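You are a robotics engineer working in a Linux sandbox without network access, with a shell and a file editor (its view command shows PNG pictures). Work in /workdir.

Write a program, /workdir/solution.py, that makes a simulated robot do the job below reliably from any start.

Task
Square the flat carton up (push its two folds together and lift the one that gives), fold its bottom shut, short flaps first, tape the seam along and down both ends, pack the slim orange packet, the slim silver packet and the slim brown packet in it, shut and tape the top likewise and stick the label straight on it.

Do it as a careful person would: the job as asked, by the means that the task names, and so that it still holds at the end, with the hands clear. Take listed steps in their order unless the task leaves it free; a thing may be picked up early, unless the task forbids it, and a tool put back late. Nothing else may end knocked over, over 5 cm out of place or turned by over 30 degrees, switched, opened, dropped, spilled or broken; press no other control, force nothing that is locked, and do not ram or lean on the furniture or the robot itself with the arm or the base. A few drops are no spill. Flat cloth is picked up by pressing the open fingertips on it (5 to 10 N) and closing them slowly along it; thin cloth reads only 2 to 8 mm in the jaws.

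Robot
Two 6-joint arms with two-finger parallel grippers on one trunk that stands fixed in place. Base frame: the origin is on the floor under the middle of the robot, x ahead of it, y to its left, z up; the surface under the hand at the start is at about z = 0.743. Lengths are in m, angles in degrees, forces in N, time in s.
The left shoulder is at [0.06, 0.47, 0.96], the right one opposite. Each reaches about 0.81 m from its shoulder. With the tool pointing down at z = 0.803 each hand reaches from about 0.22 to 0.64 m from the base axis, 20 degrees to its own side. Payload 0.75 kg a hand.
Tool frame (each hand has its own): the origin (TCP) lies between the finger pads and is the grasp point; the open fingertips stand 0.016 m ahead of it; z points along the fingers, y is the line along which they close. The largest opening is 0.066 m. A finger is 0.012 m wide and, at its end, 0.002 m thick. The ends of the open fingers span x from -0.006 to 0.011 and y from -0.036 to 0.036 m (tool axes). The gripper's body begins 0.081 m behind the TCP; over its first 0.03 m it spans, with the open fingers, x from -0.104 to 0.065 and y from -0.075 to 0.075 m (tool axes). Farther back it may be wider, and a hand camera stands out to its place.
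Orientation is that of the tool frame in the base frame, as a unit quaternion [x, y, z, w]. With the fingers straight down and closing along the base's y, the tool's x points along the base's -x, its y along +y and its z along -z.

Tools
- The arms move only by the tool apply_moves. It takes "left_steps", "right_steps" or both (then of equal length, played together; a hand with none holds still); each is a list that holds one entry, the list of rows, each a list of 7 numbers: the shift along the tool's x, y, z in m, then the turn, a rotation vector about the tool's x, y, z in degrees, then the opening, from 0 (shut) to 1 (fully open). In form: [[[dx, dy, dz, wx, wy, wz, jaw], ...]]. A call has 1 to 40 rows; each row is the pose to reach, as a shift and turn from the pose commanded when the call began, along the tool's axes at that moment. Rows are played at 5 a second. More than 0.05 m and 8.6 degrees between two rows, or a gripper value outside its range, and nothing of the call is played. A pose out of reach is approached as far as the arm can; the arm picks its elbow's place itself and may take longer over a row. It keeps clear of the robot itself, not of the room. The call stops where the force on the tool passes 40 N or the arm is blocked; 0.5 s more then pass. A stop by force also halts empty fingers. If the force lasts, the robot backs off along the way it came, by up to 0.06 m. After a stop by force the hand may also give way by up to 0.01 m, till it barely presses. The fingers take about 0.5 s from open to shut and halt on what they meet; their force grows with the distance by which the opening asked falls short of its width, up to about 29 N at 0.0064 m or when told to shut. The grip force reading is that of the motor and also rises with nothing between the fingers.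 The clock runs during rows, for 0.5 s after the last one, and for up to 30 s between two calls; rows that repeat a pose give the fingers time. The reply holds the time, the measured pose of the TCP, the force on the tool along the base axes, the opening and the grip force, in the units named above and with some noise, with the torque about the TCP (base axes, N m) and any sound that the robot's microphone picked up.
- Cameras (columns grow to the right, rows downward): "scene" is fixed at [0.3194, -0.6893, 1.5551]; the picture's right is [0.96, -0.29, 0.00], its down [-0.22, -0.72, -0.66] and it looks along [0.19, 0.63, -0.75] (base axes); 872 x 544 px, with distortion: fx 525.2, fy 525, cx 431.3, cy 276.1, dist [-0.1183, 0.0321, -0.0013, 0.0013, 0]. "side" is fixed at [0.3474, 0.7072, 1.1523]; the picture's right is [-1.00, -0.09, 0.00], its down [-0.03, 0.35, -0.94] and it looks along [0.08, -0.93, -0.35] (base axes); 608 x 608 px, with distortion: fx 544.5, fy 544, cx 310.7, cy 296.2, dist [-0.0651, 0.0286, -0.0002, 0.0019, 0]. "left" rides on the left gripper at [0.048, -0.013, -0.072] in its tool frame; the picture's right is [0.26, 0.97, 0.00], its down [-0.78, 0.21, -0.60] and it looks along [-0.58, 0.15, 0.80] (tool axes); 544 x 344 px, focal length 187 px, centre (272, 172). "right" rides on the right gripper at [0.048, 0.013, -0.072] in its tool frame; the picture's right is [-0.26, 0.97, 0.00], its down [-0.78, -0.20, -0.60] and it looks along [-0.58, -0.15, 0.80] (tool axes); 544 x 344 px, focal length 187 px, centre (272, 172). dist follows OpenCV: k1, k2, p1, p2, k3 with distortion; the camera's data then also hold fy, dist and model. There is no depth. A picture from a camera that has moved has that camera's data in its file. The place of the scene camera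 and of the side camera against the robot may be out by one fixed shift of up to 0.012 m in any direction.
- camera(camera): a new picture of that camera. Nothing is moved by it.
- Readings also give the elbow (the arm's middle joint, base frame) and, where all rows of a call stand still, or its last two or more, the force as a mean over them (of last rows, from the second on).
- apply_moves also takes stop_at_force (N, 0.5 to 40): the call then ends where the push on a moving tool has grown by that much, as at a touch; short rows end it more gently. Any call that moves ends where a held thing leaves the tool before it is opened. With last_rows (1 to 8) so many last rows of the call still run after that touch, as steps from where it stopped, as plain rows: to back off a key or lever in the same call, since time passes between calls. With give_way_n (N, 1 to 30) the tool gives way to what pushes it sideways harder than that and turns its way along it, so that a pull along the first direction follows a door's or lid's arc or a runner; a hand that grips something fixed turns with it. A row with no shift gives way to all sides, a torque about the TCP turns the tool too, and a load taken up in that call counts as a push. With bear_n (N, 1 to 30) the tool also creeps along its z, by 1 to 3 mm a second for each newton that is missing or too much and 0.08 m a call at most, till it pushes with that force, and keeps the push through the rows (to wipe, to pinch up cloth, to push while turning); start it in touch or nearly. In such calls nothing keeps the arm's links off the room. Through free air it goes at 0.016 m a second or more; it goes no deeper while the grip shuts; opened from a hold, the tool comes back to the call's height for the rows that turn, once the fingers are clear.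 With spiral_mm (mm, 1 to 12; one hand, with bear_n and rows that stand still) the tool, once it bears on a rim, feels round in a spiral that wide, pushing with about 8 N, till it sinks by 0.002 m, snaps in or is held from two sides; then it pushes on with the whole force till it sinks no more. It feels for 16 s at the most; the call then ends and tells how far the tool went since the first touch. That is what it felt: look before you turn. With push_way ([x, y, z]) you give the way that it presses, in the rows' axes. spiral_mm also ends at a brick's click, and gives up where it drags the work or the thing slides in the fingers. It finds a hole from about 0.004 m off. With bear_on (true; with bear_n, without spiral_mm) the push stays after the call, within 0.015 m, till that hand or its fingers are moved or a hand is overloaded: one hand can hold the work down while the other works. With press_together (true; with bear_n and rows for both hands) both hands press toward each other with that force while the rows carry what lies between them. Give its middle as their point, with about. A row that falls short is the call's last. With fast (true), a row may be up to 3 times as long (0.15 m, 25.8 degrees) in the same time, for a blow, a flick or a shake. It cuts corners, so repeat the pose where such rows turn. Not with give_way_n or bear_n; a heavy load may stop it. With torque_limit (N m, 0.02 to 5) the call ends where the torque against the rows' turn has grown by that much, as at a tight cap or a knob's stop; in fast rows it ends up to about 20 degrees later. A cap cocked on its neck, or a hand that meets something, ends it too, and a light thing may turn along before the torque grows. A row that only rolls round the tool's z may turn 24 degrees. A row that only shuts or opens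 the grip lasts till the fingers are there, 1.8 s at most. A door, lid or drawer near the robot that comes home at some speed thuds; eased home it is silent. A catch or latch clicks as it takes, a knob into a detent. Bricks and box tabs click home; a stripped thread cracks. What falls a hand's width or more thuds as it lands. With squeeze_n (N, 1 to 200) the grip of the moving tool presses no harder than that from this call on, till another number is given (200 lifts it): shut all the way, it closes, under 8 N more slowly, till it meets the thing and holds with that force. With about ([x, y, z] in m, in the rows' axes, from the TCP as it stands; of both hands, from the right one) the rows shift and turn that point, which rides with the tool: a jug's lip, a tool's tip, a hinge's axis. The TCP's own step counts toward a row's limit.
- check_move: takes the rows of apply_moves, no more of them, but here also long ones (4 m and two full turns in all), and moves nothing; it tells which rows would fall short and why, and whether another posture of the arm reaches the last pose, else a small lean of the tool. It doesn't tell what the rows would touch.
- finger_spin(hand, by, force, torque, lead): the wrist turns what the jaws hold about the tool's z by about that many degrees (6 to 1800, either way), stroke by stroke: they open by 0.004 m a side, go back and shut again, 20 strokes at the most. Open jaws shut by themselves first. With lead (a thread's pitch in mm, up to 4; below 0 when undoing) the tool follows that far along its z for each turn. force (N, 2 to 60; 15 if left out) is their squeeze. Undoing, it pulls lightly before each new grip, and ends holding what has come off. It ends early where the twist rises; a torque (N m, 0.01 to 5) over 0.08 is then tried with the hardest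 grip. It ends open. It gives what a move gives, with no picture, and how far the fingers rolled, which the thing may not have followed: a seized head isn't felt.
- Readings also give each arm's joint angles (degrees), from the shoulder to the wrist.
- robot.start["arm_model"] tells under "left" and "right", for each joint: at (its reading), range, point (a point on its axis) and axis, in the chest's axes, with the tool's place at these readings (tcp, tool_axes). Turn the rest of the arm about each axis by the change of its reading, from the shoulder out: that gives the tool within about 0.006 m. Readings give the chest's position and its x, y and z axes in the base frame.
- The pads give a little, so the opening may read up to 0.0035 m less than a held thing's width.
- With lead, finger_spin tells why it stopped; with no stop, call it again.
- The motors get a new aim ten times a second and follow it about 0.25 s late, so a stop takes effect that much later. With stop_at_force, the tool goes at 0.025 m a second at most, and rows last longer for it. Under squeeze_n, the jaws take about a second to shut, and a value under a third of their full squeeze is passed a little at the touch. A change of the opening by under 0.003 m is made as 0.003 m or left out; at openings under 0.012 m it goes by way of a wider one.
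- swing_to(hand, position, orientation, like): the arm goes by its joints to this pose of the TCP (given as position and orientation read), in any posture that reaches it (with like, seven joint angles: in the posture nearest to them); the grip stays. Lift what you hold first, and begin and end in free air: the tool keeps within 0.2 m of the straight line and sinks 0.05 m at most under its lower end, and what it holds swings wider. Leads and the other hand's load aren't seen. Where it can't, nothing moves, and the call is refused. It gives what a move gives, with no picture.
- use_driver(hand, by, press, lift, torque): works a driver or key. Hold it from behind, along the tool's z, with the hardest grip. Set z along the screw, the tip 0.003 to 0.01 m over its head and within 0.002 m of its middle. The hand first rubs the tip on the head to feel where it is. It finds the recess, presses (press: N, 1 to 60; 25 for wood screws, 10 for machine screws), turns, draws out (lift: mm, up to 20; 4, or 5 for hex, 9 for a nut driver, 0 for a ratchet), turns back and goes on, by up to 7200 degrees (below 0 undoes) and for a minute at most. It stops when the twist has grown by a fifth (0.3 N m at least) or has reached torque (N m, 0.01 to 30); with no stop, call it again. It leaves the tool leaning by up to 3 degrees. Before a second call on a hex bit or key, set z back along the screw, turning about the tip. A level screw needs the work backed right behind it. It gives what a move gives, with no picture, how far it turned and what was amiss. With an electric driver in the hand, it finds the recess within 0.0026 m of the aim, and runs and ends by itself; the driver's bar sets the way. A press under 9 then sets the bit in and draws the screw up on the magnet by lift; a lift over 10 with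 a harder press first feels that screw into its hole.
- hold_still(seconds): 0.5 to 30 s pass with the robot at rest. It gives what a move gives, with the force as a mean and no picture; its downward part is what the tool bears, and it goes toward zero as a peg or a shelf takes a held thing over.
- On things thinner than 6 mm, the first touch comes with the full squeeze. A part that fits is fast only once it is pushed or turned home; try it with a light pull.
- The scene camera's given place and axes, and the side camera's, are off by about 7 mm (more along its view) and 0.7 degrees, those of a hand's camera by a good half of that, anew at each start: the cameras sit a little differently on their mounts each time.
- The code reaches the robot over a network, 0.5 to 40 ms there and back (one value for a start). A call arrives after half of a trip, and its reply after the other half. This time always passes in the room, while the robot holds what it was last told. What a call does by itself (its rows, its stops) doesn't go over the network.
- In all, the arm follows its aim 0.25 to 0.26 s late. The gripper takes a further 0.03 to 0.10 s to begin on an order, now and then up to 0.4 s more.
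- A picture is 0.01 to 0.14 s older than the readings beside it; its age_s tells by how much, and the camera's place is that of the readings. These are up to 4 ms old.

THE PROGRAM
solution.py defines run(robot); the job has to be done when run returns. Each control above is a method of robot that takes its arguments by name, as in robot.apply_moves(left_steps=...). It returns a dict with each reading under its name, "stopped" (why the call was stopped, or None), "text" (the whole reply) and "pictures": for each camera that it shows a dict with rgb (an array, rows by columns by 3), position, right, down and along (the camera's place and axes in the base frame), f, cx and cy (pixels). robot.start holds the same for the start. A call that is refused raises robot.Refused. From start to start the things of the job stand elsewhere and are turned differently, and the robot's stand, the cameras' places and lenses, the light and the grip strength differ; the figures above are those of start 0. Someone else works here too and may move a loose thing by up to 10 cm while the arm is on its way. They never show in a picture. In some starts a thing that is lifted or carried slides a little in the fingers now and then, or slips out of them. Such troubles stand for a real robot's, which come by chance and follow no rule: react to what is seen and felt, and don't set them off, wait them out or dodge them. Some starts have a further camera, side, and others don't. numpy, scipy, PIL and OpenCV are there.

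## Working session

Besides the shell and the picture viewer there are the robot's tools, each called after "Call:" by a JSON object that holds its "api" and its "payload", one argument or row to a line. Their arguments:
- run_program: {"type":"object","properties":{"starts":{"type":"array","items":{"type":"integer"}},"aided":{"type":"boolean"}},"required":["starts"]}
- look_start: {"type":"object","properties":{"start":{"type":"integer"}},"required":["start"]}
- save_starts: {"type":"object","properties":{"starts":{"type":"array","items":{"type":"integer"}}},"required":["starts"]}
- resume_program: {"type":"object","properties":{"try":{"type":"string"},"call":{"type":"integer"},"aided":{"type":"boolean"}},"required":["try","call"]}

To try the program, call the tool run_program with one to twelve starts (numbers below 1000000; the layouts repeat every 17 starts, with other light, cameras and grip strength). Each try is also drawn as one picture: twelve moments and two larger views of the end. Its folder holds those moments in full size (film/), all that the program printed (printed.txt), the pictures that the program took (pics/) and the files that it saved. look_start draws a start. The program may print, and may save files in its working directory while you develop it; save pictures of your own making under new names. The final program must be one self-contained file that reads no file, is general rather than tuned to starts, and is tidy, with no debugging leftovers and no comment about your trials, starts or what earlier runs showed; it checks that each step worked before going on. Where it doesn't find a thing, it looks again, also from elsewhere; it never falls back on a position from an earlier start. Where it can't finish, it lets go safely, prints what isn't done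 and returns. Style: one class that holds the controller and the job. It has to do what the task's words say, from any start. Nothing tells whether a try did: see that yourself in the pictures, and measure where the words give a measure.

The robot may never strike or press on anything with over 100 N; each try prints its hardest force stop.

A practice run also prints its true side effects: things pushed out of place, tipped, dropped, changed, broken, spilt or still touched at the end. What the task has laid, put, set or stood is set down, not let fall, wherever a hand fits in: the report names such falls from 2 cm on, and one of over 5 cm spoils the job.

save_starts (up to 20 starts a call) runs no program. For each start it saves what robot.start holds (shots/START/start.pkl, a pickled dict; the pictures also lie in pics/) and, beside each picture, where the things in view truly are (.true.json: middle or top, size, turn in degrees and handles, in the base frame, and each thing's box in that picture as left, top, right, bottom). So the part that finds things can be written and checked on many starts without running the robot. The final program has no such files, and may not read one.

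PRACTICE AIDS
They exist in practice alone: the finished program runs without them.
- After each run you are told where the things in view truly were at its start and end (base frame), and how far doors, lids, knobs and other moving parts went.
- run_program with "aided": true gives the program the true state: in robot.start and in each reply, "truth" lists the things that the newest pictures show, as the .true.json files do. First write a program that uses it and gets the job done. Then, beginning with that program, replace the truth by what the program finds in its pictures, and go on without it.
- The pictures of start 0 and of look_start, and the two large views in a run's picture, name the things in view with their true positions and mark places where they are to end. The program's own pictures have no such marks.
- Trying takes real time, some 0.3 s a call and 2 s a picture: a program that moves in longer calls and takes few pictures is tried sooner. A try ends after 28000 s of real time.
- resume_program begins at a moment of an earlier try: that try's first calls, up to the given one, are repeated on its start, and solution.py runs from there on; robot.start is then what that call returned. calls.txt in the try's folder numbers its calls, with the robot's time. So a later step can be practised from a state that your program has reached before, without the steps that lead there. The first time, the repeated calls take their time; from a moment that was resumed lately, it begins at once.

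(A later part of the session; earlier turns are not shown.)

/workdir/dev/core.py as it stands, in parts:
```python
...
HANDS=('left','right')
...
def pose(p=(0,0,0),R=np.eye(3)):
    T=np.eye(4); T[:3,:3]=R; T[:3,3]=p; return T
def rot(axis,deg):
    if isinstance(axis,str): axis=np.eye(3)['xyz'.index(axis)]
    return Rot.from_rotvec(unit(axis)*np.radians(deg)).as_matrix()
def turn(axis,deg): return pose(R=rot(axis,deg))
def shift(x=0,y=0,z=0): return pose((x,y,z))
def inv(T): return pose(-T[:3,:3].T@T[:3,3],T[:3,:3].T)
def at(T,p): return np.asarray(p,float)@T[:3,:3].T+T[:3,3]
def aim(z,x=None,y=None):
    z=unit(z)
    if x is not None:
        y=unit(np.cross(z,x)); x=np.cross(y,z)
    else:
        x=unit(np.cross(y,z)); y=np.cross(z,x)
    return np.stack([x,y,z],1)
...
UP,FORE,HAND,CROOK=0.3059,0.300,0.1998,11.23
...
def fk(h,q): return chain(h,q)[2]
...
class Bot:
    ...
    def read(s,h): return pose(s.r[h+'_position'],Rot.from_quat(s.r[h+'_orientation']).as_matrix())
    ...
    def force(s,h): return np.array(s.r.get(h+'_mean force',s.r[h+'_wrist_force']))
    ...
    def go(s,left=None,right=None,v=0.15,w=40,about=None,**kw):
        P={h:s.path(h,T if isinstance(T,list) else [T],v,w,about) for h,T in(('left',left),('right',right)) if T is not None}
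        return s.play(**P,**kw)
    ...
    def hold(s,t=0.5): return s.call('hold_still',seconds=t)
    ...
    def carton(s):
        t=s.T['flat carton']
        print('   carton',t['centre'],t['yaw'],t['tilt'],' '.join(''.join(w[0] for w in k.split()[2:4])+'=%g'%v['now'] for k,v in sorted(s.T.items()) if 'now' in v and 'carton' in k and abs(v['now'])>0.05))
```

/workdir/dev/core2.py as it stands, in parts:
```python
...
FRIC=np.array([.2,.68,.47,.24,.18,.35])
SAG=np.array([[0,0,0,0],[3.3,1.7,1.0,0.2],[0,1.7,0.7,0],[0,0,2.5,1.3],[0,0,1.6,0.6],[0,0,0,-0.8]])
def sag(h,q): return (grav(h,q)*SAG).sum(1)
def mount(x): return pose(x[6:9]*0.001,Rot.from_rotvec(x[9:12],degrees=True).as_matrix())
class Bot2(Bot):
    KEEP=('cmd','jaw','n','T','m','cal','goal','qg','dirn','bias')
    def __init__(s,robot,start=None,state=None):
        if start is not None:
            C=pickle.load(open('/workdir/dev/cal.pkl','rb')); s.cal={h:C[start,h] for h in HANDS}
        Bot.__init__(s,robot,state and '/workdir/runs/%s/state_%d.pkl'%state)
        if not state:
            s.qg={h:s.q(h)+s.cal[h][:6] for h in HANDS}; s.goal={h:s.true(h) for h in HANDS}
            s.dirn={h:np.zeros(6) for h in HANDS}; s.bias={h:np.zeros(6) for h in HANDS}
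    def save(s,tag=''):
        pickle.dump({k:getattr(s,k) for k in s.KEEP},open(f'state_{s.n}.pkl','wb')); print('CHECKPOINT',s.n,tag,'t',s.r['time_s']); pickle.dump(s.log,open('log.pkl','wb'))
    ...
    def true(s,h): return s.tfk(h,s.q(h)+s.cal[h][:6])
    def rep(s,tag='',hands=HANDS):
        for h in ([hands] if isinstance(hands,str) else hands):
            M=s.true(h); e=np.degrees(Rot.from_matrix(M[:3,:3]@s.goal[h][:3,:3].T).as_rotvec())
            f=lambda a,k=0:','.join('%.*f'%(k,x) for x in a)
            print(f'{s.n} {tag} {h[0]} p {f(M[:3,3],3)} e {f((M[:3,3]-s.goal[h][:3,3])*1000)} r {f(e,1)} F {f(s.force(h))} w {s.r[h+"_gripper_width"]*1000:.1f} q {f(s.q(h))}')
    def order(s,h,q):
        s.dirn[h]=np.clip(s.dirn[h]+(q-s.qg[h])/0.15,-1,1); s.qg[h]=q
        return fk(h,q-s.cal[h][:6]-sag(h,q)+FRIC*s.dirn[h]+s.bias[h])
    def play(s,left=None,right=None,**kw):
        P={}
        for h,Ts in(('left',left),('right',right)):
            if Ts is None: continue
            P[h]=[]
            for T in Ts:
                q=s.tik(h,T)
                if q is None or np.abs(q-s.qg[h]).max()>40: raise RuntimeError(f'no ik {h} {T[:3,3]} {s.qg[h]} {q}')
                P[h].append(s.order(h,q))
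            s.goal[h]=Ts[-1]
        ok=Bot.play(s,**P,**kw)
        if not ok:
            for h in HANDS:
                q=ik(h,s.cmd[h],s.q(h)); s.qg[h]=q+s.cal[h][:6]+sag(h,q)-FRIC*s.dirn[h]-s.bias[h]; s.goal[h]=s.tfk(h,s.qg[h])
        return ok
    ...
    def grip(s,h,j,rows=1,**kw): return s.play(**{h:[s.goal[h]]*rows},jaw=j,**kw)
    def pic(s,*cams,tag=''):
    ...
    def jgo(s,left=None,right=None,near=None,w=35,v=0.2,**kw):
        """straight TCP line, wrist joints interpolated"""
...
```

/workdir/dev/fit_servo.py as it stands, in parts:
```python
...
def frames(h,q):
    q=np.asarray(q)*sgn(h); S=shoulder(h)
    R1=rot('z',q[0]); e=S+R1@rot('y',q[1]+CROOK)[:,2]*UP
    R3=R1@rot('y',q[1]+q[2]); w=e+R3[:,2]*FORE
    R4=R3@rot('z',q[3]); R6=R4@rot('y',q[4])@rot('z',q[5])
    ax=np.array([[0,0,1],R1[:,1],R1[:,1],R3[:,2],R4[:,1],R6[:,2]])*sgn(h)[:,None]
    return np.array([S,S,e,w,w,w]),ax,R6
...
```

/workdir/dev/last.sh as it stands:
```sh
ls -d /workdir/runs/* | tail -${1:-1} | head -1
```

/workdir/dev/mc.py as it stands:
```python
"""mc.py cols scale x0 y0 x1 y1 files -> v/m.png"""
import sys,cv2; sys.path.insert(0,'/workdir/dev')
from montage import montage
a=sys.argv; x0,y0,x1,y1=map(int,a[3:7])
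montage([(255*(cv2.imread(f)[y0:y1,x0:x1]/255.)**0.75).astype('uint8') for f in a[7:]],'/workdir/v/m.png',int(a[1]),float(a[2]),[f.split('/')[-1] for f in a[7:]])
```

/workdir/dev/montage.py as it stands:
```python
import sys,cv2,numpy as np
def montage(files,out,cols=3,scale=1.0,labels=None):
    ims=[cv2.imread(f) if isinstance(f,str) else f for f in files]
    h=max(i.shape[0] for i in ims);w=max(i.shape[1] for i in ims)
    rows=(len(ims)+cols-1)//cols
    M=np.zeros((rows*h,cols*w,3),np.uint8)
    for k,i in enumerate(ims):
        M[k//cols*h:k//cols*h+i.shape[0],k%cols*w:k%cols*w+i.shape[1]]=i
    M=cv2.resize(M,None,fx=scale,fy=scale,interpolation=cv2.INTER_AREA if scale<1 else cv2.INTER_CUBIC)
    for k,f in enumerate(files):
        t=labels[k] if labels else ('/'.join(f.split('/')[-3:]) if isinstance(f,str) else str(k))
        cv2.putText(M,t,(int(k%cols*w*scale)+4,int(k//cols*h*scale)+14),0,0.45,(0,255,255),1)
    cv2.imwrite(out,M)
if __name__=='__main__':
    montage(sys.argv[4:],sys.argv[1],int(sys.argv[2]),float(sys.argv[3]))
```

```bash
cd /workdir && python3 - <<'E'
s=open('dev/core2.py').read()
s=s.replace("KEEP=('cmd',","KEEP=('push','f','cmd',").replace("        if start is not None:\n","        s.push={h:np.zeros(3) for h in HANDS}; s.f={h:np.zeros(3) for h in HANDS}\n        if start is not None:\n")
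s=s.replace("        return fk(h,q-s.cal[h][:6]-sag(h,q)+FRIC*s.dirn[h]+s.bias[h])","""        d=s.push[h]-s.f[h]; s.f[h]=s.f[h]+d*min(1,2.5/(np.linalg.norm(d)+1e-9))
        return fk(h,q-s.cal[h][:6]-sag(h,q)+FRIC*s.dirn[h]+s.bias[h]+s.give(h,q))
    def give(s,h,q):
        P,ax,_=frames(h,q); return SOFT*(np.cross(ax,fk(h,q)[:3,3]-P)@s.f[h])""").replace("-FRIC*s.dirn[h]-s.bias[h];","-FRIC*s.dirn[h]-s.bias[h]-s.give(h,q);").replace("def sag(","SOFT=np.array([.68,.28,.38,.72,.15,4.5])\ndef sag(")
s+='''    def ang(s):
        g=lambda n:'%.0f'%s.T['flat carton '+n]['now'] if 'flat carton '+n in s.T else '?'
        t=s.T['flat carton']
        return f"c {t['centre']} yaw {t['yaw']} tilt {t['tilt']} wall {g('left wall')}/{g('right wall')} "+' '.join(e+' '+','.join(g(f'{n} {e} flap') for n in('left','right','front','back')) for e in('bottom','top'))
'''
open('dev/core2.py','w').write(s)
E
cat > dev/exp.py <<'E'
from core2 import *
def run(robot):
    b=Bot2(robot,state=('017_start10',65)); T=b.T
    t=T['flat carton']; C=pose([*t['centre'][:2],0.745+0.088],rot('z',t['yaw']))@shift(0.006)
    def hands(C,out,up,tilt):
        return {h:C@pose([sg*(0.123+out),0,up],aim([-sg*np.cos(np.radians(tilt)),0,-np.sin(np.radians(tilt))],x=[0,0,-1]))@shift(-0.003,0,-0.016) for h,sg in(('left',-1),('right',1))}
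    b.go(right=shift(0,-0.05,0.05)@b.goal['right'])
    b.jgo(**hands(C,0.07,0.12,30),jaw=1,near={'left':[30,46,102,116,74,-150],'right':[8,42,115,97,87,-150]}); b.rep()
    b.go(**hands(C,0.02,0.02,12)); b.go(**hands(C,0,0.02,12),v=0.05); b.rep(); print(b.ang())
    b.push={'left':C[:3,0]*6,'right':-C[:3,0]*6}; b.play(**{h:[x]*3 for h,x in b.goal.items()}); b.rep(); b.pic('scene'); print(b.ang())
    C1=shift(z=0.09)@C
    b.go(**hands(C1,0,0.02,0),v=0.1); b.rep(); print(b.ang())
    C2=pose([0.43,-0.08,C1[2,3]],rot('z',-90)@rot('x',-90))
    b.go(**hands(C2,0,0.02,0),v=0.1,w=30); b.rep(); b.pic('scene'); print(b.ang())
    C2[2,3]=0.745+0.137
    b.go(**hands(C2,0,0.02,0),v=0.04); b.rep(); print(b.ang())
    b.push={h:np.zeros(3) for h in HANDS}; b.play(**{h:[x]*3 for h,x in b.goal.items()})
    b.go(**hands(C2,0.05,0.02,0),v=0.08); b.pic('side','scene'); print(b.ang()); b.m['C']=C2; b.save()
    for k,t in T.items():
        if 'carton' in k: print(t)
E
python3 dev/dry.py
```

```text
dry ok 17
```

Call:
{"api": "resume_program", "payload": {
  "try": "runs/017_start10",
  "call": 65,
  "aided": true
}}

```text
start 10: the program ran to its end; ended at 127 s after 14 calls; force stops 0; side effects: none; picture: runs/018_start10/film.png
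truly, at the start (base frame, m): flat carton middle [0.413, 0.0, 0.746], turned -82.0 degrees; slim orange packet middle [0.299, 0.311, 0.756], turned 91.0 degrees; flat carton inside top [0.369, -0.006, 0.833], turned -82.0 degrees; slim silver packet middle [0.405, 0.243, 0.756], turned -92.0 degrees; slim brown packet middle [0.491, 0.248, 0.756], turned -85.0 degrees; label middle [0.588, 0.278, 0.82], turned -69.0 degrees; flat carton left bottom flap middle [0.319, 0.022, 0.753], turned to 0.0 degrees (shut 90.0, open 0.0); flat carton front bottom flap middle [0.32, -0.013, 0.746], turned to 0.0 degrees (shut 90.0, open 0.0); flat carton left wall middle [0.408, 0.035, 0.753], turned to 2.0 degrees (shut 90.0, open 0.0); flat carton back bottom flap middle [0.344, -0.181, 0.756], turned to 0.0 degrees (shut 90.0, open 0.0); flat carton back wall middle [0.437, -0.168, 0.756], turned to 178.0 degrees (shut 90.0, open 0.0); flat carton left top flap middle [0.497, 0.047, 0.753], turned to 0.0 degrees (shut 90.0, open 0.0); flat carton front top flap middle [0.506, 0.013, 0.746], turned to 0.0 degrees (shut 90.0, open 0.0); flat carton right bottom flap middle [0.352, -0.215, 0.749], turned to -0.0 degrees (shut 90.0, open 0.0); flat carton right wall middle [0.441, -0.203, 0.749], turned to 2.0 degrees (shut 90.0, open 0.0); flat carton back top flap middle [0.529, -0.155, 0.756], turned to 0.0 degrees (shut 90.0, open 0.0)
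truly, at the end (base frame, m): flat carton middle [0.344, -0.08, 0.881], turned -90.0 degrees; slim orange packet middle [0.299, 0.311, 0.756], turned 91.0 degrees; slim silver packet middle [0.405, 0.243, 0.756], turned -92.0 degrees; slim brown packet middle [0.491, 0.248, 0.756], turned -85.0 degrees; label middle [0.588, 0.278, 0.82], turned -69.0 degrees; flat carton left wall middle [0.431, 0.042, 0.881], turned to 90.2 degrees (shut 90.0, open 0.0); flat carton right wall middle [0.431, -0.201, 0.881], turned to 90.2 degrees (shut 90.0, open 0.0); flat carton left bottom flap middle [0.431, 0.042, 0.971], turned to -0.0 degrees (shut 90.0, open 0.0); flat carton right bottom flap middle [0.43, -0.201, 0.971], turned to 0.1 degrees (shut 90.0, open 0.0); flat carton left top flap middle [0.431, 0.042, 0.791], turned to 0.0 degrees (shut 90.0, open 0.0); flat carton right top flap middle [0.43, -0.201, 0.791], turned to 0.0 degrees (shut 90.0, open 0.0); red tape gun middle [0.498, -0.405, 0.774], turned 2.0 degrees; flat carton back wall middle [0.518, -0.079, 0.881], turned to 89.8 degrees (shut 90.0, open 0.0); flat carton back bottom flap middle [0.518, -0.079, 0.975], turned to 0.1 degrees (shut 90.0, open 0.0); flat carton back top flap middle [0.518, -0.079, 0.787], turned to 0.0 degrees (shut 90.0, open 0.0); flat carton front bottom flap middle [0.345, -0.08, 0.975], turned to 0.9 degrees (shut 90.0, open 0.0)
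truly, parts that move: flat carton left bottom flap turns from 90 (shut) to 0 (open) degrees: 0 at the start, 0 to 0 on the way, -0 at the end; flat carton front bottom flap turns from 90 (shut) to 0 (open) degrees: 0 at the start, 0 to 1.2 on the way, 0.9 at the end; flat carton left wall turns from 90 (shut) to 0 (open) degrees: 2 at the start, 2 to 135 on the way, 90.2 at the end; flat carton back bottom flap turns from 90 (shut) to 0 (open) degrees: 0 at the start, 0 to 0.1 on the way, 0.1 at the end; flat carton back wall turns from 90 (shut) to 0 (open) degrees: 178 at the start, 45 to 178 on the way, 89.8 at the end; flat carton left top flap turns from 90 (shut) to 0 (open) degrees: 0 at the start, 0 to 0 on the way, 0 at the end; flat carton front top flap turns from 90 (shut) to 0 (open) degrees: 0 at the start, 0 to 0.7 on the way, 0.7 at the end; flat carton right bottom flap turns from 90 (shut) to 0 (open) degrees: -0 at the start, -0 to 0.1 on the way, 0.1 at the end
```

```bash
cd /workdir && R=$(dev/last.sh); cat $R/out.txt | sed "s/flat carton//; s/'//g" | cut -c1-230; rm v/m.png; python3 dev/mc.py 2 1.2 150 60 750 460 $R/p*.png
```

```text
67  l p 0.396,0.113,0.963 e 1,0,-1 r -0.2,-0.2,0.2 F -3,2,-0 w 66.0 q 32,12,114,81,43,-111
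67  r p 0.439,-0.296,0.962 e 1,0,-1 r -0.3,0.2,0.3 F 1,1,1 w 66.0 q -2,19,103,65,82,-117
69  l p 0.405,0.047,0.860 e 3,2,1 r -0.1,-0.4,0.5 F -3,5,3 w 66.0 q 37,39,109,121,57,-152
69  r p 0.431,-0.232,0.859 e 0,-2,0 r 0.1,-0.3,0.2 F -1,-3,1 w 66.0 q 4,40,106,88,83,-142
c [0.416, -0.086, 0.746] yaw -84.0 tilt 0 wall 86/86 bottom -0,0,1,0 top 0,0,1,0
70  l p 0.406,0.047,0.860 e 4,1,1 r -0.2,-0.3,0.9 F -4,11,2 w 66.0 q 37,39,109,121,57,-152
70  r p 0.432,-0.232,0.859 e 1,-2,-0 r 0.1,-0.3,-0.0 F -2,-9,1 w 66.0 q 4,40,106,88,83,-142
c [0.417, -0.085, 0.746] yaw -84.0 tilt 0 wall 86/86 bottom -0,0,1,0 top 0,0,1,0
72  l p 0.404,0.047,0.943 e 2,0,-3 r 0.4,-0.4,0.5 F 2,5,-3 w 66.0 q 36,32,111,124,65,-149
72  r p 0.431,-0.232,0.945 e -0,-1,-1 r 0.0,0.2,0.2 F 4,-8,-3 w 66.0 q 4,33,107,94,93,-136
c [0.415, -0.091, 0.834] yaw -84.0 tilt 1 wall 89/89 bottom -0,0,1,0 top 0,0,1,0
73  l p 0.453,0.059,0.921 e 0,0,-2 r -0.1,-0.6,0.6 F -4,7,1 w 66.0 q 29,41,97,111,70,-51
73  r p 0.454,-0.220,0.923 e 1,-1,0 r 0.2,-0.3,-0.0 F -3,-8,2 w 66.0 q 5,37,106,100,89,-50
c [0.342, -0.081, 0.923] yaw -90.0 tilt 90 wall 90/90 bottom -0,0,1,0 top 0,0,1,0
75  l p 0.455,0.060,0.880 e 2,1,-2 r 0.2,-0.4,0.9 F -3,9,1 w 66.0 q 29,47,96,112,71,-55
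75  r p 0.453,-0.220,0.883 e 0,-1,1 r 0.3,-0.2,0.2 F -3,-7,3 w 66.0 q 5,43,105,100,90,-54
c [0.342, -0.08, 0.883] yaw -90.0 tilt 90 wall 90/90 bottom -0,0,1,0 top 0,0,1,0
c [0.344, -0.08, 0.881] yaw -90.0 tilt 90 wall 90/90 bottom -0,0,1,0 top 0,0,1,0
CHECKPOINT 79  t 126.5
{name: , centre: [0.344, -0.08, 0.881], size: [0.24, 0.101, 0.004], yaw: -90.0, tilt: 90, foot_top_z: [0.831, 0.932]}
{name:  inside, top: [0.431, -0.08, 0.926], size: [0.228, 0.158], yaw: -90.0}
{name:  left bottom flap, centre: [0.431, 0.042, 0.971], handles: [[0.458, 0.043, 1.006]], moves: turns, axis: [1.0, 0.0, 0.0], pivot: [0.431, 0.042, 0.928], now: -0.0, shut_open: [90.0, 0.0]}
{name:  front bottom flap, centre: [0.345, -0.08, 0.975], handles: [[0.345, -0.041, 1.01]], moves: turns, axis: [0.0, 1.0, 0.0], pivot: [0.344, -0.08, 0.932], now: 0.9, shut_open: [90.0, 0.0]}
{name:  left wall, centre: [0.431, 0.042, 0.881], moves: turns, axis: [0.0, 0.0, 1.0], pivot: [0.516, 0.041, 0.881], now: 90.2, shut_open: [90.0, 0.0]}
{name:  back bottom flap, centre: [0.518, -0.079, 0.975], handles: [[0.517, -0.118, 1.01]], moves: turns, axis: [0.0, -1.0, 0.0], pivot: [0.518, -0.079, 0.932], now: 0.1, shut_open: [90.0, 0.0]}
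{name:  back wall, centre: [0.518, -0.079, 0.881], moves: turns, axis: [0.0, 0.0, 1.0], pivot: [0.515, -0.199, 0.881], now: 89.8, shut_open: [90.0, 0.0]}
{name:  left top flap, centre: [0.431, 0.042, 0.791], handles: [[0.431, 0.042, 0.756]], moves: turns, axis: [-1.0, 0.0, 0.0], pivot: [0.431, 0.042, 0.834], now: 0.0, shut_open: [90.0, 0.0]}
{name:  front top flap, centre: [0.343, -0.081, 0.829], handles: [[0.344, -0.081, 0.794]], moves: turns, axis: [0.01, -1.0, 0.0], pivot: [0.342, -0.081, 0.872], now: 0.7, shut_open: [90.0, 0.0]}
{name:  right bottom flap, centre: [0.43, -0.201, 0.971], handles: [[0.403, -0.201, 1.006]], moves: turns, axis: [-1.0, 0.0, 0.0], pivot: [0.43, -0.201, 0.928], now: 0.1, shut_open: [90.0, 0.0]}
{name:  right wall, centre: [0.431, -0.201, 0.881], moves: turns, axis: [0.0, 0.0, 1.0], pivot: [0.345, -0.2, 0.881], now: 90.2, shut_open: [90.0, 0.0]}
{name:  back top flap, centre: [0.518, -0.079, 0.787], handles: [[0.518, -0.079, 0.752]], moves: turns, axis: [0.0, 1.0, 0.0], pivot: [0.518, -0.079, 0.83], now: 0.0, shut_open: [90.0, 0.0]}
{name: carton leaflet, centre: [0.845, -0.149, 0.877], size: [0.42, 0.193, 0.265], yaw: -81.0, tilt: 0, foot_top_z: [0.745, 1.01]}
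{name:  right top flap, centre: [0.43, -0.201, 0.791], handles: [[0.43, -0.201, 0.756]], moves: turns, axis: [1.0, 0.0, 0.0], pivot: [0.43, -0.201, 0.834], now: 0.0, shut_open: [90.0, 0.0]}
```

View /workdir/v/m.png

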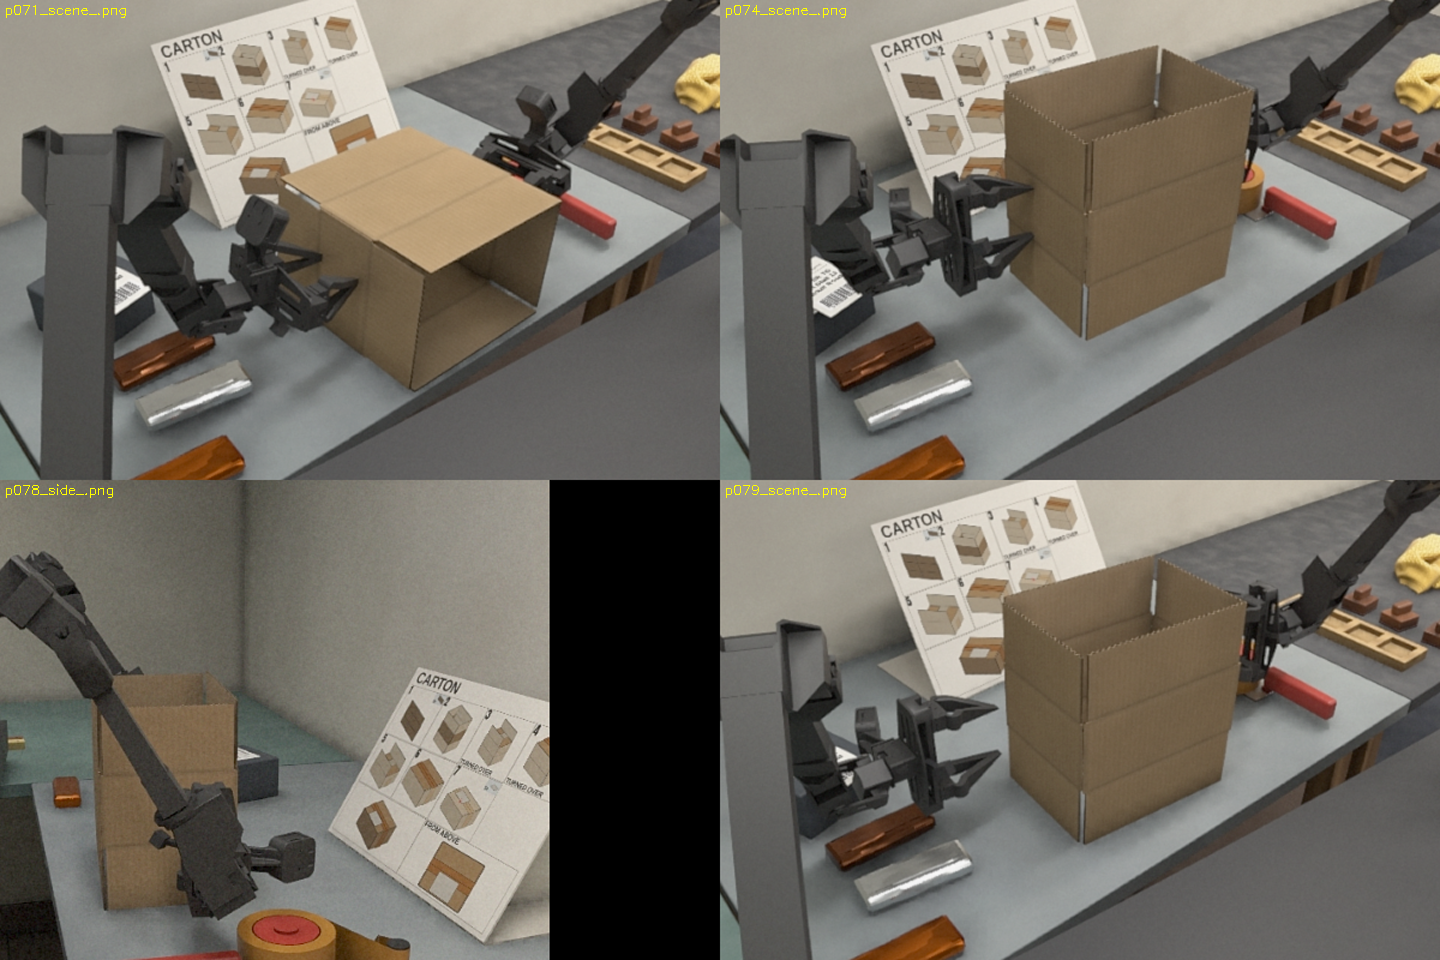

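```bash
cd /workdir
cat > dev/exp.py <<'E'
from core2 import *
S=lambda a:np.sin(np.radians(a)); K=lambda a:np.cos(np.radians(a))
def run(robot):
    b=Bot2(robot,state=('018_start10',79)); T=b.T
    B=pose([0.431,-0.08,0.932],rot('z',-90))
    def short(a,lean,r=0.06,off=0.003):
        return {h:B@pose([sg*(0.122-r*S(a)+off*K(a)),0,-0.004+r*K(a)+off*S(a)],aim([-sg*S(lean),0,-K(lean)],x=[0,-1,0]))@shift(-0.003,0,-0.016) for h,sg in(('left',-1),('right',1))}
    b.jgo(**short(0,55,off=0.03),jaw=0); b.rep()
    for a0,a1 in((0,30),(30,60),(60,90),(90,120),(120,140)):
        P=[short(a,np.interp(a,[0,60,135],[55,40,15])) for a in np.arange(a0,a1+1,10)]
        b.go(**{h:[p[h] for p in P] for h in HANDS},v=0.08); print(a1,b.force('left'),b.force('right'),b.ang())
    b.pic('scene')
    b.go(**short(90,30),v=0.08); b.go(**short(30,40,r=0.12),v=0.08); b.hold(1); b.pic('scene'); print(b.ang()); b.save()
    pin=lambda a,z=0:B@turn('z',a)@pose([0.03,-0.0865,0.075+z],aim([-S(20),0,-K(20)],x=[1,0,0]))
    b.go(left=shift(0,0.15,0.03)@b.goal['left'])
    b.jgo(right=pin(0,0.06),jaw=0.8); b.go(right=pin(0)); b.grip('right',0,squeeze_n=12); b.rep('','right')
    b.go(right=[pin(a,0.002) for a in range(0,66,5)]); b.rep('','right'); print(b.ang())
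    b.grip('right',0.8); b.go(right=pin(65,0.06)); b.pic('side','scene'); print(b.ang()); b.save()
E
python3 dev/dry.py
```

```text
dry ok 24
```

Call:
{"api": "resume_program", "payload": {
  "try": "runs/018_start10",
  "call": 79,
  "aided": true
}}

```text
start 10: the program ran to its end; ended at 156 s after 20 calls; force stops 0; side effects: none; picture: runs/019_start10/film.png
truly, at the start (base frame, m): flat carton middle [0.413, 0.0, 0.746], turned -82.0 degrees; slim orange packet middle [0.299, 0.311, 0.756], turned 91.0 degrees; flat carton inside top [0.369, -0.006, 0.833], turned -82.0 degrees; slim silver packet middle [0.405, 0.243, 0.756], turned -92.0 degrees; slim brown packet middle [0.491, 0.248, 0.756], turned -85.0 degrees; label middle [0.588, 0.278, 0.82], turned -69.0 degrees; flat carton left bottom flap middle [0.319, 0.022, 0.753], turned to 0.0 degrees (shut 90.0, open 0.0); flat carton front bottom flap middle [0.32, -0.013, 0.746], turned to 0.0 degrees (shut 90.0, open 0.0); flat carton left wall middle [0.408, 0.035, 0.753], turned to 2.0 degrees (shut 90.0, open 0.0); flat carton back bottom flap middle [0.344, -0.181, 0.756], turned to 0.0 degrees (shut 90.0, open 0.0); flat carton back wall middle [0.437, -0.168, 0.756], turned to 178.0 degrees (shut 90.0, open 0.0); flat carton left top flap middle [0.497, 0.047, 0.753], turned to 0.0 degrees (shut 90.0, open 0.0); flat carton front top flap middle [0.506, 0.013, 0.746], turned to 0.0 degrees (shut 90.0, open 0.0); flat carton right bottom flap middle [0.352, -0.215, 0.749], turned to -0.0 degrees (shut 90.0, open 0.0); flat carton right wall middle [0.441, -0.203, 0.749], turned to 2.0 degrees (shut 90.0, open 0.0); flat carton back top flap middle [0.529, -0.155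, 0.756], turned to 0.0 degrees (shut 90.0, open 0.0)
truly, at the end (base frame, m): flat carton middle [0.392, -0.164, 0.881], turned -26.0 degrees; slim orange packet middle [0.299, 0.311, 0.756], turned 91.0 degrees; flat carton inside top [0.43, -0.086, 0.926], turned -26.0 degrees; slim silver packet middle [0.405, 0.243, 0.756], turned -92.0 degrees; slim brown packet middle [0.491, 0.248, 0.756], turned -85.0 degrees; label middle [0.588, 0.278, 0.82], turned -69.0 degrees; flat carton front bottom flap middle [0.392, -0.164, 0.975], turned to 0.1 degrees (shut 90.0, open 0.0); flat carton right bottom flap middle [0.508, -0.123, 0.947], turned to 63.9 degrees (shut 90.0, open 0.0); flat carton left bottom flap middle [0.357, -0.052, 0.948], turned to 62.5 degrees (shut 90.0, open 0.0); flat carton back bottom flap middle [0.474, -0.011, 0.975], turned to 1.1 degrees (shut 90.0, open 0.0); flat carton right wall middle [0.543, -0.141, 0.881], turned to 87.9 degrees (shut 90.0, open 0.0); flat carton left wall middle [0.324, -0.034, 0.881], turned to 87.9 degrees (shut 90.0, open 0.0); flat carton back wall middle [0.474, -0.011, 0.881], turned to 92.1 degrees (shut 90.0, open 0.0); flat carton front top flap middle [0.393, -0.163, 0.787], turned to 1.2 degrees (shut 90.0, open 0.0); flat carton right top flap middle [0.543, -0.141, 0.791], turned to 0.0 degrees (shut 90.0, open 0.0); flat carton left top flap middle [0.324, -0.034, 0.791], turned to 0.0 degrees (shut 90.0, open 0.0)
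truly, parts that move: flat carton left bottom flap turns from 90 (shut) to 0 (open) degrees: 0 at the start, 0 to 122.4 on the way, 62.5 at the end; flat carton front bottom flap turns from 90 (shut) to 0 (open) degrees: 0 at the start, 0 to 1.1 on the way, 0.1 at the end; flat carton left wall turns from 90 (shut) to 0 (open) degrees: 2 at the start, 2 to 90.5 on the way, 87.9 at the end; flat carton back bottom flap turns from 90 (shut) to 0 (open) degrees: 0 at the start, 0 to 1.6 on the way, 1.1 at the end; flat carton back wall turns from 90 (shut) to 0 (open) degrees: 178 at the start, 89.5 to 178 on the way, 92.1 at the end; flat carton left top flap turns from 90 (shut) to 0 (open) degrees: 0 at the start, 0 to 0 on the way, 0 at the end; flat carton front top flap turns from 90 (shut) to 0 (open) degrees: 0 at the start, 0 to 2.1 on the way, 1.2 at the end; flat carton right bottom flap turns from 90 (shut) to 0 (open) degrees: -0 at the start, -0 to 125 on the way, 63.9 at the end
```

```bash
cd /workdir && R=$(dev/last.sh); cat $R/out.txt | cut -c1-230; rm v/m.png; python3 dev/mc.py 2 1.0 150 30 750 460 $R/p*.png
```

```text
80  l p 0.433,0.083,0.997 e -1,-2,0 r -0.6,-0.1,-0.4 F -0,0,-1 w 0.0 q 32,19,93,61,51,-2
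80  r p 0.434,-0.244,0.997 e 0,1,-1 r 0.2,-0.0,0.4 F -1,0,-1 w 0.0 q 7,12,104,65,72,-14
30 [-2.6  7.3  0.9] [-3.1 -6.5  1.2] c [0.344, -0.08, 0.881] yaw -90.0 tilt 90 wall 90/90 bottom 20,20,1,0 top 0,0,1,0
60 [-2.6  6.3  2.1] [-3.2 -5.5  2.2] c [0.342, -0.08, 0.881] yaw -90.0 tilt 90 wall 90/90 bottom 49,52,1,0 top 0,0,1,-1
90 [-1.9  4.4  2.7] [-1.9 -4.8  3.3] c [0.34, -0.08, 0.881] yaw -90.0 tilt 90 wall 90/90 bottom 81,86,1,0 top 0,0,1,-2
120 [-1.6  3.5  2.1] [-3.3 -3.1  3.4] c [0.337, -0.08, 0.881] yaw -90.0 tilt 90 wall 90/90 bottom 112,116,1,0 top 0,0,1,-2
140 [ 4.3 -5.8 10.4] [-2.2  0.4 13.9] c [0.337, -0.08, 0.881] yaw -90.0 tilt 90 wall 90/90 bottom 122,125,1,2 top 0,0,1,-2
c [0.34, -0.08, 0.881] yaw -90.0 tilt 90 wall 90/90 bottom 63,64,1,1 top 0,0,1,0
CHECKPOINT 90  t 139.8
94  r p 0.344,-0.108,1.003 e -1,2,-4 r -0.3,0.1,0.5 F 0,-0,1 w 2.7 q 43,12,88,20,70,-46
95  r p 0.421,-0.172,1.007 e -0,-1,-2 r -0.6,0.2,0.1 F -5,-2,-2 w 2.7 q 30,32,55,21,107,-117
c [0.394, -0.161, 0.884] yaw -26.0 tilt 91 wall 88/88 bottom 63,64,0,1 top 0,0,1,0
c [0.392, -0.164, 0.881] yaw -26.0 tilt 90 wall 88/88 bottom 62,64,0,1 top 0,0,1,0
CHECKPOINT 99  t 155.5
```

View /workdir/v/m.png

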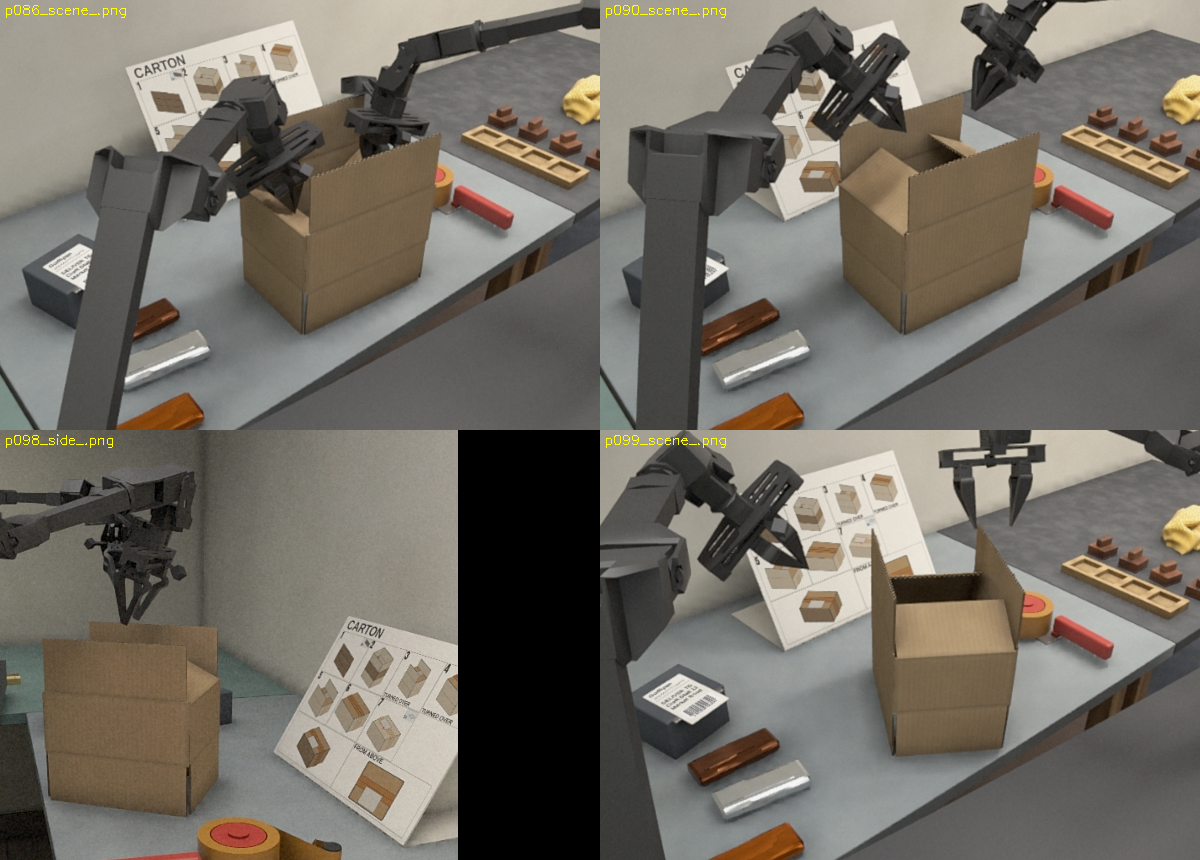

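```bash
cd /workdir
cat > dev/exp.py <<'E'
from core2 import *
S=lambda a:np.sin(np.radians(a)); K=lambda a:np.cos(np.radians(a))
def run(robot):
    b=Bot2(robot,state=('019_start10',99)); T=b.T
    B=pose([0.433,-0.0875,0.932],rot('z',-26)); b.m['B']=B
    def tip(h,p,roll,lean,y=0):
        sg=1 if h=='left' else -1
        return B@pose(p,rot('x',-sg*roll)@aim([S(lean),0,-K(lean)],x=[-1,0,0]))@shift(-0.003,-y,-0.016)
    def long(a,r=0.045,off=0.003):
        return {h:tip(h,[-0.04,sg*(0.087-r*S(a)+off*K(a)),r*K(a)+off*S(a)],np.interp(a,[0,90],ro),le) for h,sg,ro,le in(('left',1,[40,15],35),('right',-1,[50,45],0))}
    def fold(a0,a1,**k):
        P=[long(a,**k) for a in np.linspace(a0,a1,4)]
        b.go(**{h:[p[h] for p in P] for h in HANDS},v=0.08); print(a1,b.force('left'),b.force('right'),b.ang())
    b.jgo(**long(0,r=0.12,off=0.05),jaw=0,squeeze_n=200); b.go(**long(0,off=0.02)); b.rep()
    for a in(0,30,60): fold(a,a+30)
    fold(90,100); b.pic('scene'); fold(100,15); b.hold(1); print(b.ang())
    fold(15,60); fold(60,98)
    b.go(left=tip('left',[-0.04,0.04,-0.003],12,35,0.03),jaw=0.9,v=0.02); b.rep(); print(b.ang())
    b.push['left']=-Z*10
    b.go(left=tip('left',[-0.04,0.04,0.003],0,35,0.03),w=15); b.rep(); print(b.ang())
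    b.go(right=shift(0,-0.1,0.05)@b.goal['right']); print(b.ang()); b.pic('scene','side','left'); b.save()
    G=pose([0.498,-0.405,0.745],rot('z',2))
    hold=pose([-0.058,-0.018,0.023],aim([S(8),0,-K(8)],x=[-1,0,0]))
    b.jgo(right=shift(z=0.15)@G@hold,jaw=0.7); b.jgo(right=G@hold,v=0.1); b.rep('','right'); b.grip('right',0)
    b.jgo(right=shift(z=0.25)@G@hold,v=0.1); b.rep('','right')
    hold=hold@turn('y',-32); b.m['hold']=hold
    def gun(x,z,pitch): return B@pose([x,0,z],aim([0,-1,0],x=[K(pitch),0,-S(pitch)]))@shift(-0.1415,0.0505,-0.029)@hold
    b.push['right']=Z*3
    b.jgo(right=shift(0,-0.1,0)@gun(0.17,0.03,85)); b.go(right=gun(0.16,-0.045,85)); b.rep('','right')
    b.pic('scene','side','left'); print(T.get('red tape gun'),at(b.true('right')@inv(hold),[0,0,0.029])); print(b.ang()); b.save()
E
python3 dev/dry.py; grep " r p" /tmp/dry/out.txt | tail -1
```

```text
dry ok 37
122  r p 0.591,-0.156,1.105 e -2,3,16 r 0.7,-1.5,0.0 F 0,0,0 w 0.0 q 19,29,55,40,60,129
```

Call:
{"api": "resume_program", "payload": {
  "try": "runs/019_start10",
  "call": 99,
  "aided": true
}}

```text
start 10: the program ran to its end; ended at 198 s after 26 calls; force stops 0; side effects: parcel gun is still touched; parcel back bottom is still touched; picture: runs/020_start10/film.png
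truly, at the start (base frame, m): flat carton middle [0.413, 0.0, 0.746], turned -82.0 degrees; slim orange packet middle [0.299, 0.311, 0.756], turned 91.0 degrees; flat carton inside top [0.369, -0.006, 0.833], turned -82.0 degrees; slim silver packet middle [0.405, 0.243, 0.756], turned -92.0 degrees; slim brown packet middle [0.491, 0.248, 0.756], turned -85.0 degrees; label middle [0.588, 0.278, 0.82], turned -69.0 degrees; flat carton left bottom flap middle [0.319, 0.022, 0.753], turned to 0.0 degrees (shut 90.0, open 0.0); flat carton front bottom flap middle [0.32, -0.013, 0.746], turned to 0.0 degrees (shut 90.0, open 0.0); flat carton left wall middle [0.408, 0.035, 0.753], turned to 2.0 degrees (shut 90.0, open 0.0); flat carton back bottom flap middle [0.344, -0.181, 0.756], turned to 0.0 degrees (shut 90.0, open 0.0); flat carton back wall middle [0.437, -0.168, 0.756], turned to 178.0 degrees (shut 90.0, open 0.0); flat carton left top flap middle [0.497, 0.047, 0.753], turned to 0.0 degrees (shut 90.0, open 0.0); flat carton front top flap middle [0.506, 0.013, 0.746], turned to 0.0 degrees (shut 90.0, open 0.0); flat carton right bottom flap middle [0.352, -0.215, 0.749], turned to -0.0 degrees (shut 90.0, open 0.0); flat carton right wall middle [0.441, -0.203, 0.749], turned to 2.0 degrees (shut 90.0, open 0.0); flat carton back top flap middle [0.529, -0.155, 0.756], turned to 0.0 degrees (shut 90.0, open 0.0)
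truly, at the end (base frame, m): flat carton middle [0.405, -0.151, 0.881], turned -34.0 degrees; slim orange packet middle [0.299, 0.311, 0.756], turned 91.0 degrees; slim silver packet middle [0.405, 0.243, 0.756], turned -92.0 degrees; slim brown packet middle [0.491, 0.248, 0.756], turned -85.0 degrees; label middle [0.588, 0.278, 0.82], turned -69.0 degrees; flat carton back bottom flap middle [0.506, -0.011, 0.975], turned to 0.8 degrees (shut 90.0, open 0.0); red tape gun middle [0.612, -0.165, 1.042], turned -14.0 degrees; flat carton back wall middle [0.507, -0.01, 0.881], turned to 92.2 degrees (shut 90.0, open 0.0); flat carton left bottom flap middle [0.385, -0.036, 0.948], turned to 62.5 degrees (shut 90.0, open 0.0); flat carton right bottom flap middle [0.526, -0.126, 0.947], turned to 63.8 degrees (shut 90.0, open 0.0); flat carton left wall middle [0.354, -0.013, 0.881], turned to 87.8 degrees (shut 90.0, open 0.0); flat carton back top flap middle [0.506, -0.011, 0.787], turned to 0.3 degrees (shut 90.0, open 0.0); flat carton right wall middle [0.557, -0.148, 0.881], turned to 87.8 degrees (shut 90.0, open 0.0); flat carton front bottom flap middle [0.405, -0.151, 0.975], turned to 0.6 degrees (shut 90.0, open 0.0); flat carton left top flap middle [0.354, -0.012, 0.791], turned to -1.4 degrees (shut 90.0, open 0.0); flat carton right top flap middle [0.556, -0.148, 0.791], turned to 1.4 degrees (shut 90.0, open 0.0)
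truly, parts that move: flat carton left bottom flap turns from 90 (shut) to 0 (open) degrees: 0 at the start, 0 to 122.4 on the way, 62.5 at the end; flat carton front bottom flap turns from 90 (shut) to 0 (open) degrees: 0 at the start, 0 to 4.9 on the way, 0.6 at the end; flat carton left wall turns from 90 (shut) to 0 (open) degrees: 2 at the start, 2 to 90.2 on the way, 87.8 at the end; flat carton back bottom flap turns from 90 (shut) to 0 (open) degrees: 0 at the start, 0 to 5.3 on the way, 0.8 at the end; flat carton back wall turns from 90 (shut) to 0 (open) degrees: 178 at the start, 89.8 to 178 on the way, 92.2 at the end; flat carton left top flap turns from 90 (shut) to 0 (open) degrees: 0 at the start, -1.4 to 0 on the way, -1.4 at the end; flat carton front top flap turns from 90 (shut) to 0 (open) degrees: 0 at the start, -2.9 to 16.7 on the way, 3.4 at the end; flat carton right bottom flap turns from 90 (shut) to 0 (open) degrees: -0 at the start, -0 to 125 on the way, 63.8 at the end
```

```bash
cd /workdir && R=$(dev/last.sh); cat $R/out.txt | cut -c1-230; rm v/m.png; python3 dev/mc.py 3 0.8 0 0 700 460 $R/p*scene*.png $R/p*side*.png $(ls $R/p*left*.png | tail -1)
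```

```text
101  l p 0.442,0.038,0.989 e 0,0,1 r -0.5,-0.2,-0.5 F 1,-1,1 w 0.0 q 42,19,93,47,27,-5
101  r p 0.348,-0.178,0.987 e 0,0,-0 r -0.4,0.2,0.5 F 1,-0,2 w 0.0 q 31,-8,128,63,31,17
30 [-0.1 11.2  1.9] [ -6.9 -10.5   1.3] c [0.409, -0.159, 0.881] yaw -29.0 tilt 90 wall 90/90 bottom 62,64,5,5 top 0,0,0,1
60 [ 1.1 23.2 13.7] [-11.1 -22.5   5.1] c [0.432, -0.158, 0.881] yaw -28.0 tilt 90 wall 90/90 bottom 63,64,5,5 top 0,0,-3,2
   >> 104 stopped in row 2 (left hand): the arm was blocked; the commanded pose is now the measured one
90 [ 0.7  1.1 -0.6] [ 0.  -1.2 -0.7] c [0.434, -0.157, 0.881] yaw -28.0 tilt 90 wall 90/90 bottom 63,64,3,5 top 0,0,-2,2
   >> 105 stopped in row 7 (left hand): the arm was blocked; the commanded pose is now the measured one
100 [ 1.8 -2.1  0.9] [-1.4 -0.7 -0.2] c [0.445, -0.151, 0.881] yaw -30.0 tilt 90 wall 90/90 bottom 63,64,2,5 top 0,0,-1,1
   >> 107 stopped in row 9 (left hand): the arm was blocked; the commanded pose is now the measured one
15 [-1.1  1.6 -0.3] [-3.2 -2.   0.8] c [0.438, -0.175, 0.881] yaw -24.0 tilt 90 wall 89/89 bottom 63,64,2,1 top -0,0,-1,1
c [0.438, -0.175, 0.881] yaw -24.0 tilt 90 wall 89/89 bottom 63,64,2,1 top -0,0,-1,1
   >> 109 stopped in row 7 (left hand): the arm was blocked; the commanded pose is now the measured one
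60 [ 2.4 -1.   0.6] [-0.8 -0.8  0.2] c [0.437, -0.147, 0.881] yaw -29.0 tilt 88 wall 90/90 bottom 63,64,3,5 top -0,0,2,1
   >> 110 stopped in row 8 (left hand): the arm was blocked; the commanded pose is now the measured one
98 [ 2.1 -2.5  0.2] [-0.3  0.1 -0.6] c [0.442, -0.146, 0.881] yaw -29.0 tilt 89 wall 90/90 bottom 63,64,2,5 top -0,0,0,1
   >> 111 stopped in row 19 (left hand): the arm was blocked; the commanded pose is now the measured one
111  l p 0.506,0.049,1.007 e -0,-5,13 r -1.1,-1.1,-0.6 F -0,1,-0 w 59.5 q 46,25,76,-12,35,45
111  r p 0.386,-0.137,0.942 e -1,3,1 r 0.1,-0.3,0.6 F -2,-1,4 w 0.0 q 36,6,118,55,26,27
c [0.445, -0.152, 0.88] yaw -34.0 tilt 82 wall 90/90 bottom 63,64,1,5 top -0,0,0,1
   >> 112 stopped in row 6 (left hand): the arm was blocked; the commanded pose is now the measured one
112  l p 0.519,0.059,0.993 e -4,-1,-18 r 1.7,1.5,-1.0 F 3,-3,3 w 59.5 q 48,29,71,-23,43,51
112  r p 0.389,-0.144,0.941 e -1,3,2 r 0.0,-0.4,0.6 F 0,-2,2 w 0.0 q 35,6,118,54,26,27
c [0.445, -0.165, 0.877] yaw -35.0 tilt 88 wall 90/90 bottom 63,64,1,4 top -1,1,17,1
c [0.442, -0.175, 0.881] yaw -33.0 tilt 90 wall 89/89 bottom 62,64,1,1 top -1,1,3,0
CHECKPOINT 116  t 183.7
118  r p 0.444,-0.422,0.773 e 4,3,5 r 0.6,-0.5,-0.0 F 0,-0,0 w 46.6 q 5,25,116,4,33,9
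120  r p 0.437,-0.422,1.016 e -4,3,-2 r 0.5,0.7,-0.0 F -0,0,-7 w 21.8 q 5,2,97,5,77,8
122  r p 0.590,-0.156,1.101 e -3,2,13 r 0.4,-1.2,0.4 F 1,-0,-2 w 21.8 q 19,29,55,40,61,129
{'name': 'red tape gun', 'centre': [0.612, -0.165, 1.042], 'size': [0.307, 0.125, 0.058], 'yaw': -14.0, 'tilt': 91, 'foot_top_z': [0.883, 1.201], 'handles': [[0.588, -0.156, 1.134]]} [ 0.6096 -0.1714  1.0452]
c [0.405, -0.151, 0.881] yaw -34.0 tilt 90 wall 88/88 bottom 62,64,1,1 top -1,1,3,0
CHECKPOINT 125  t 198.3
```

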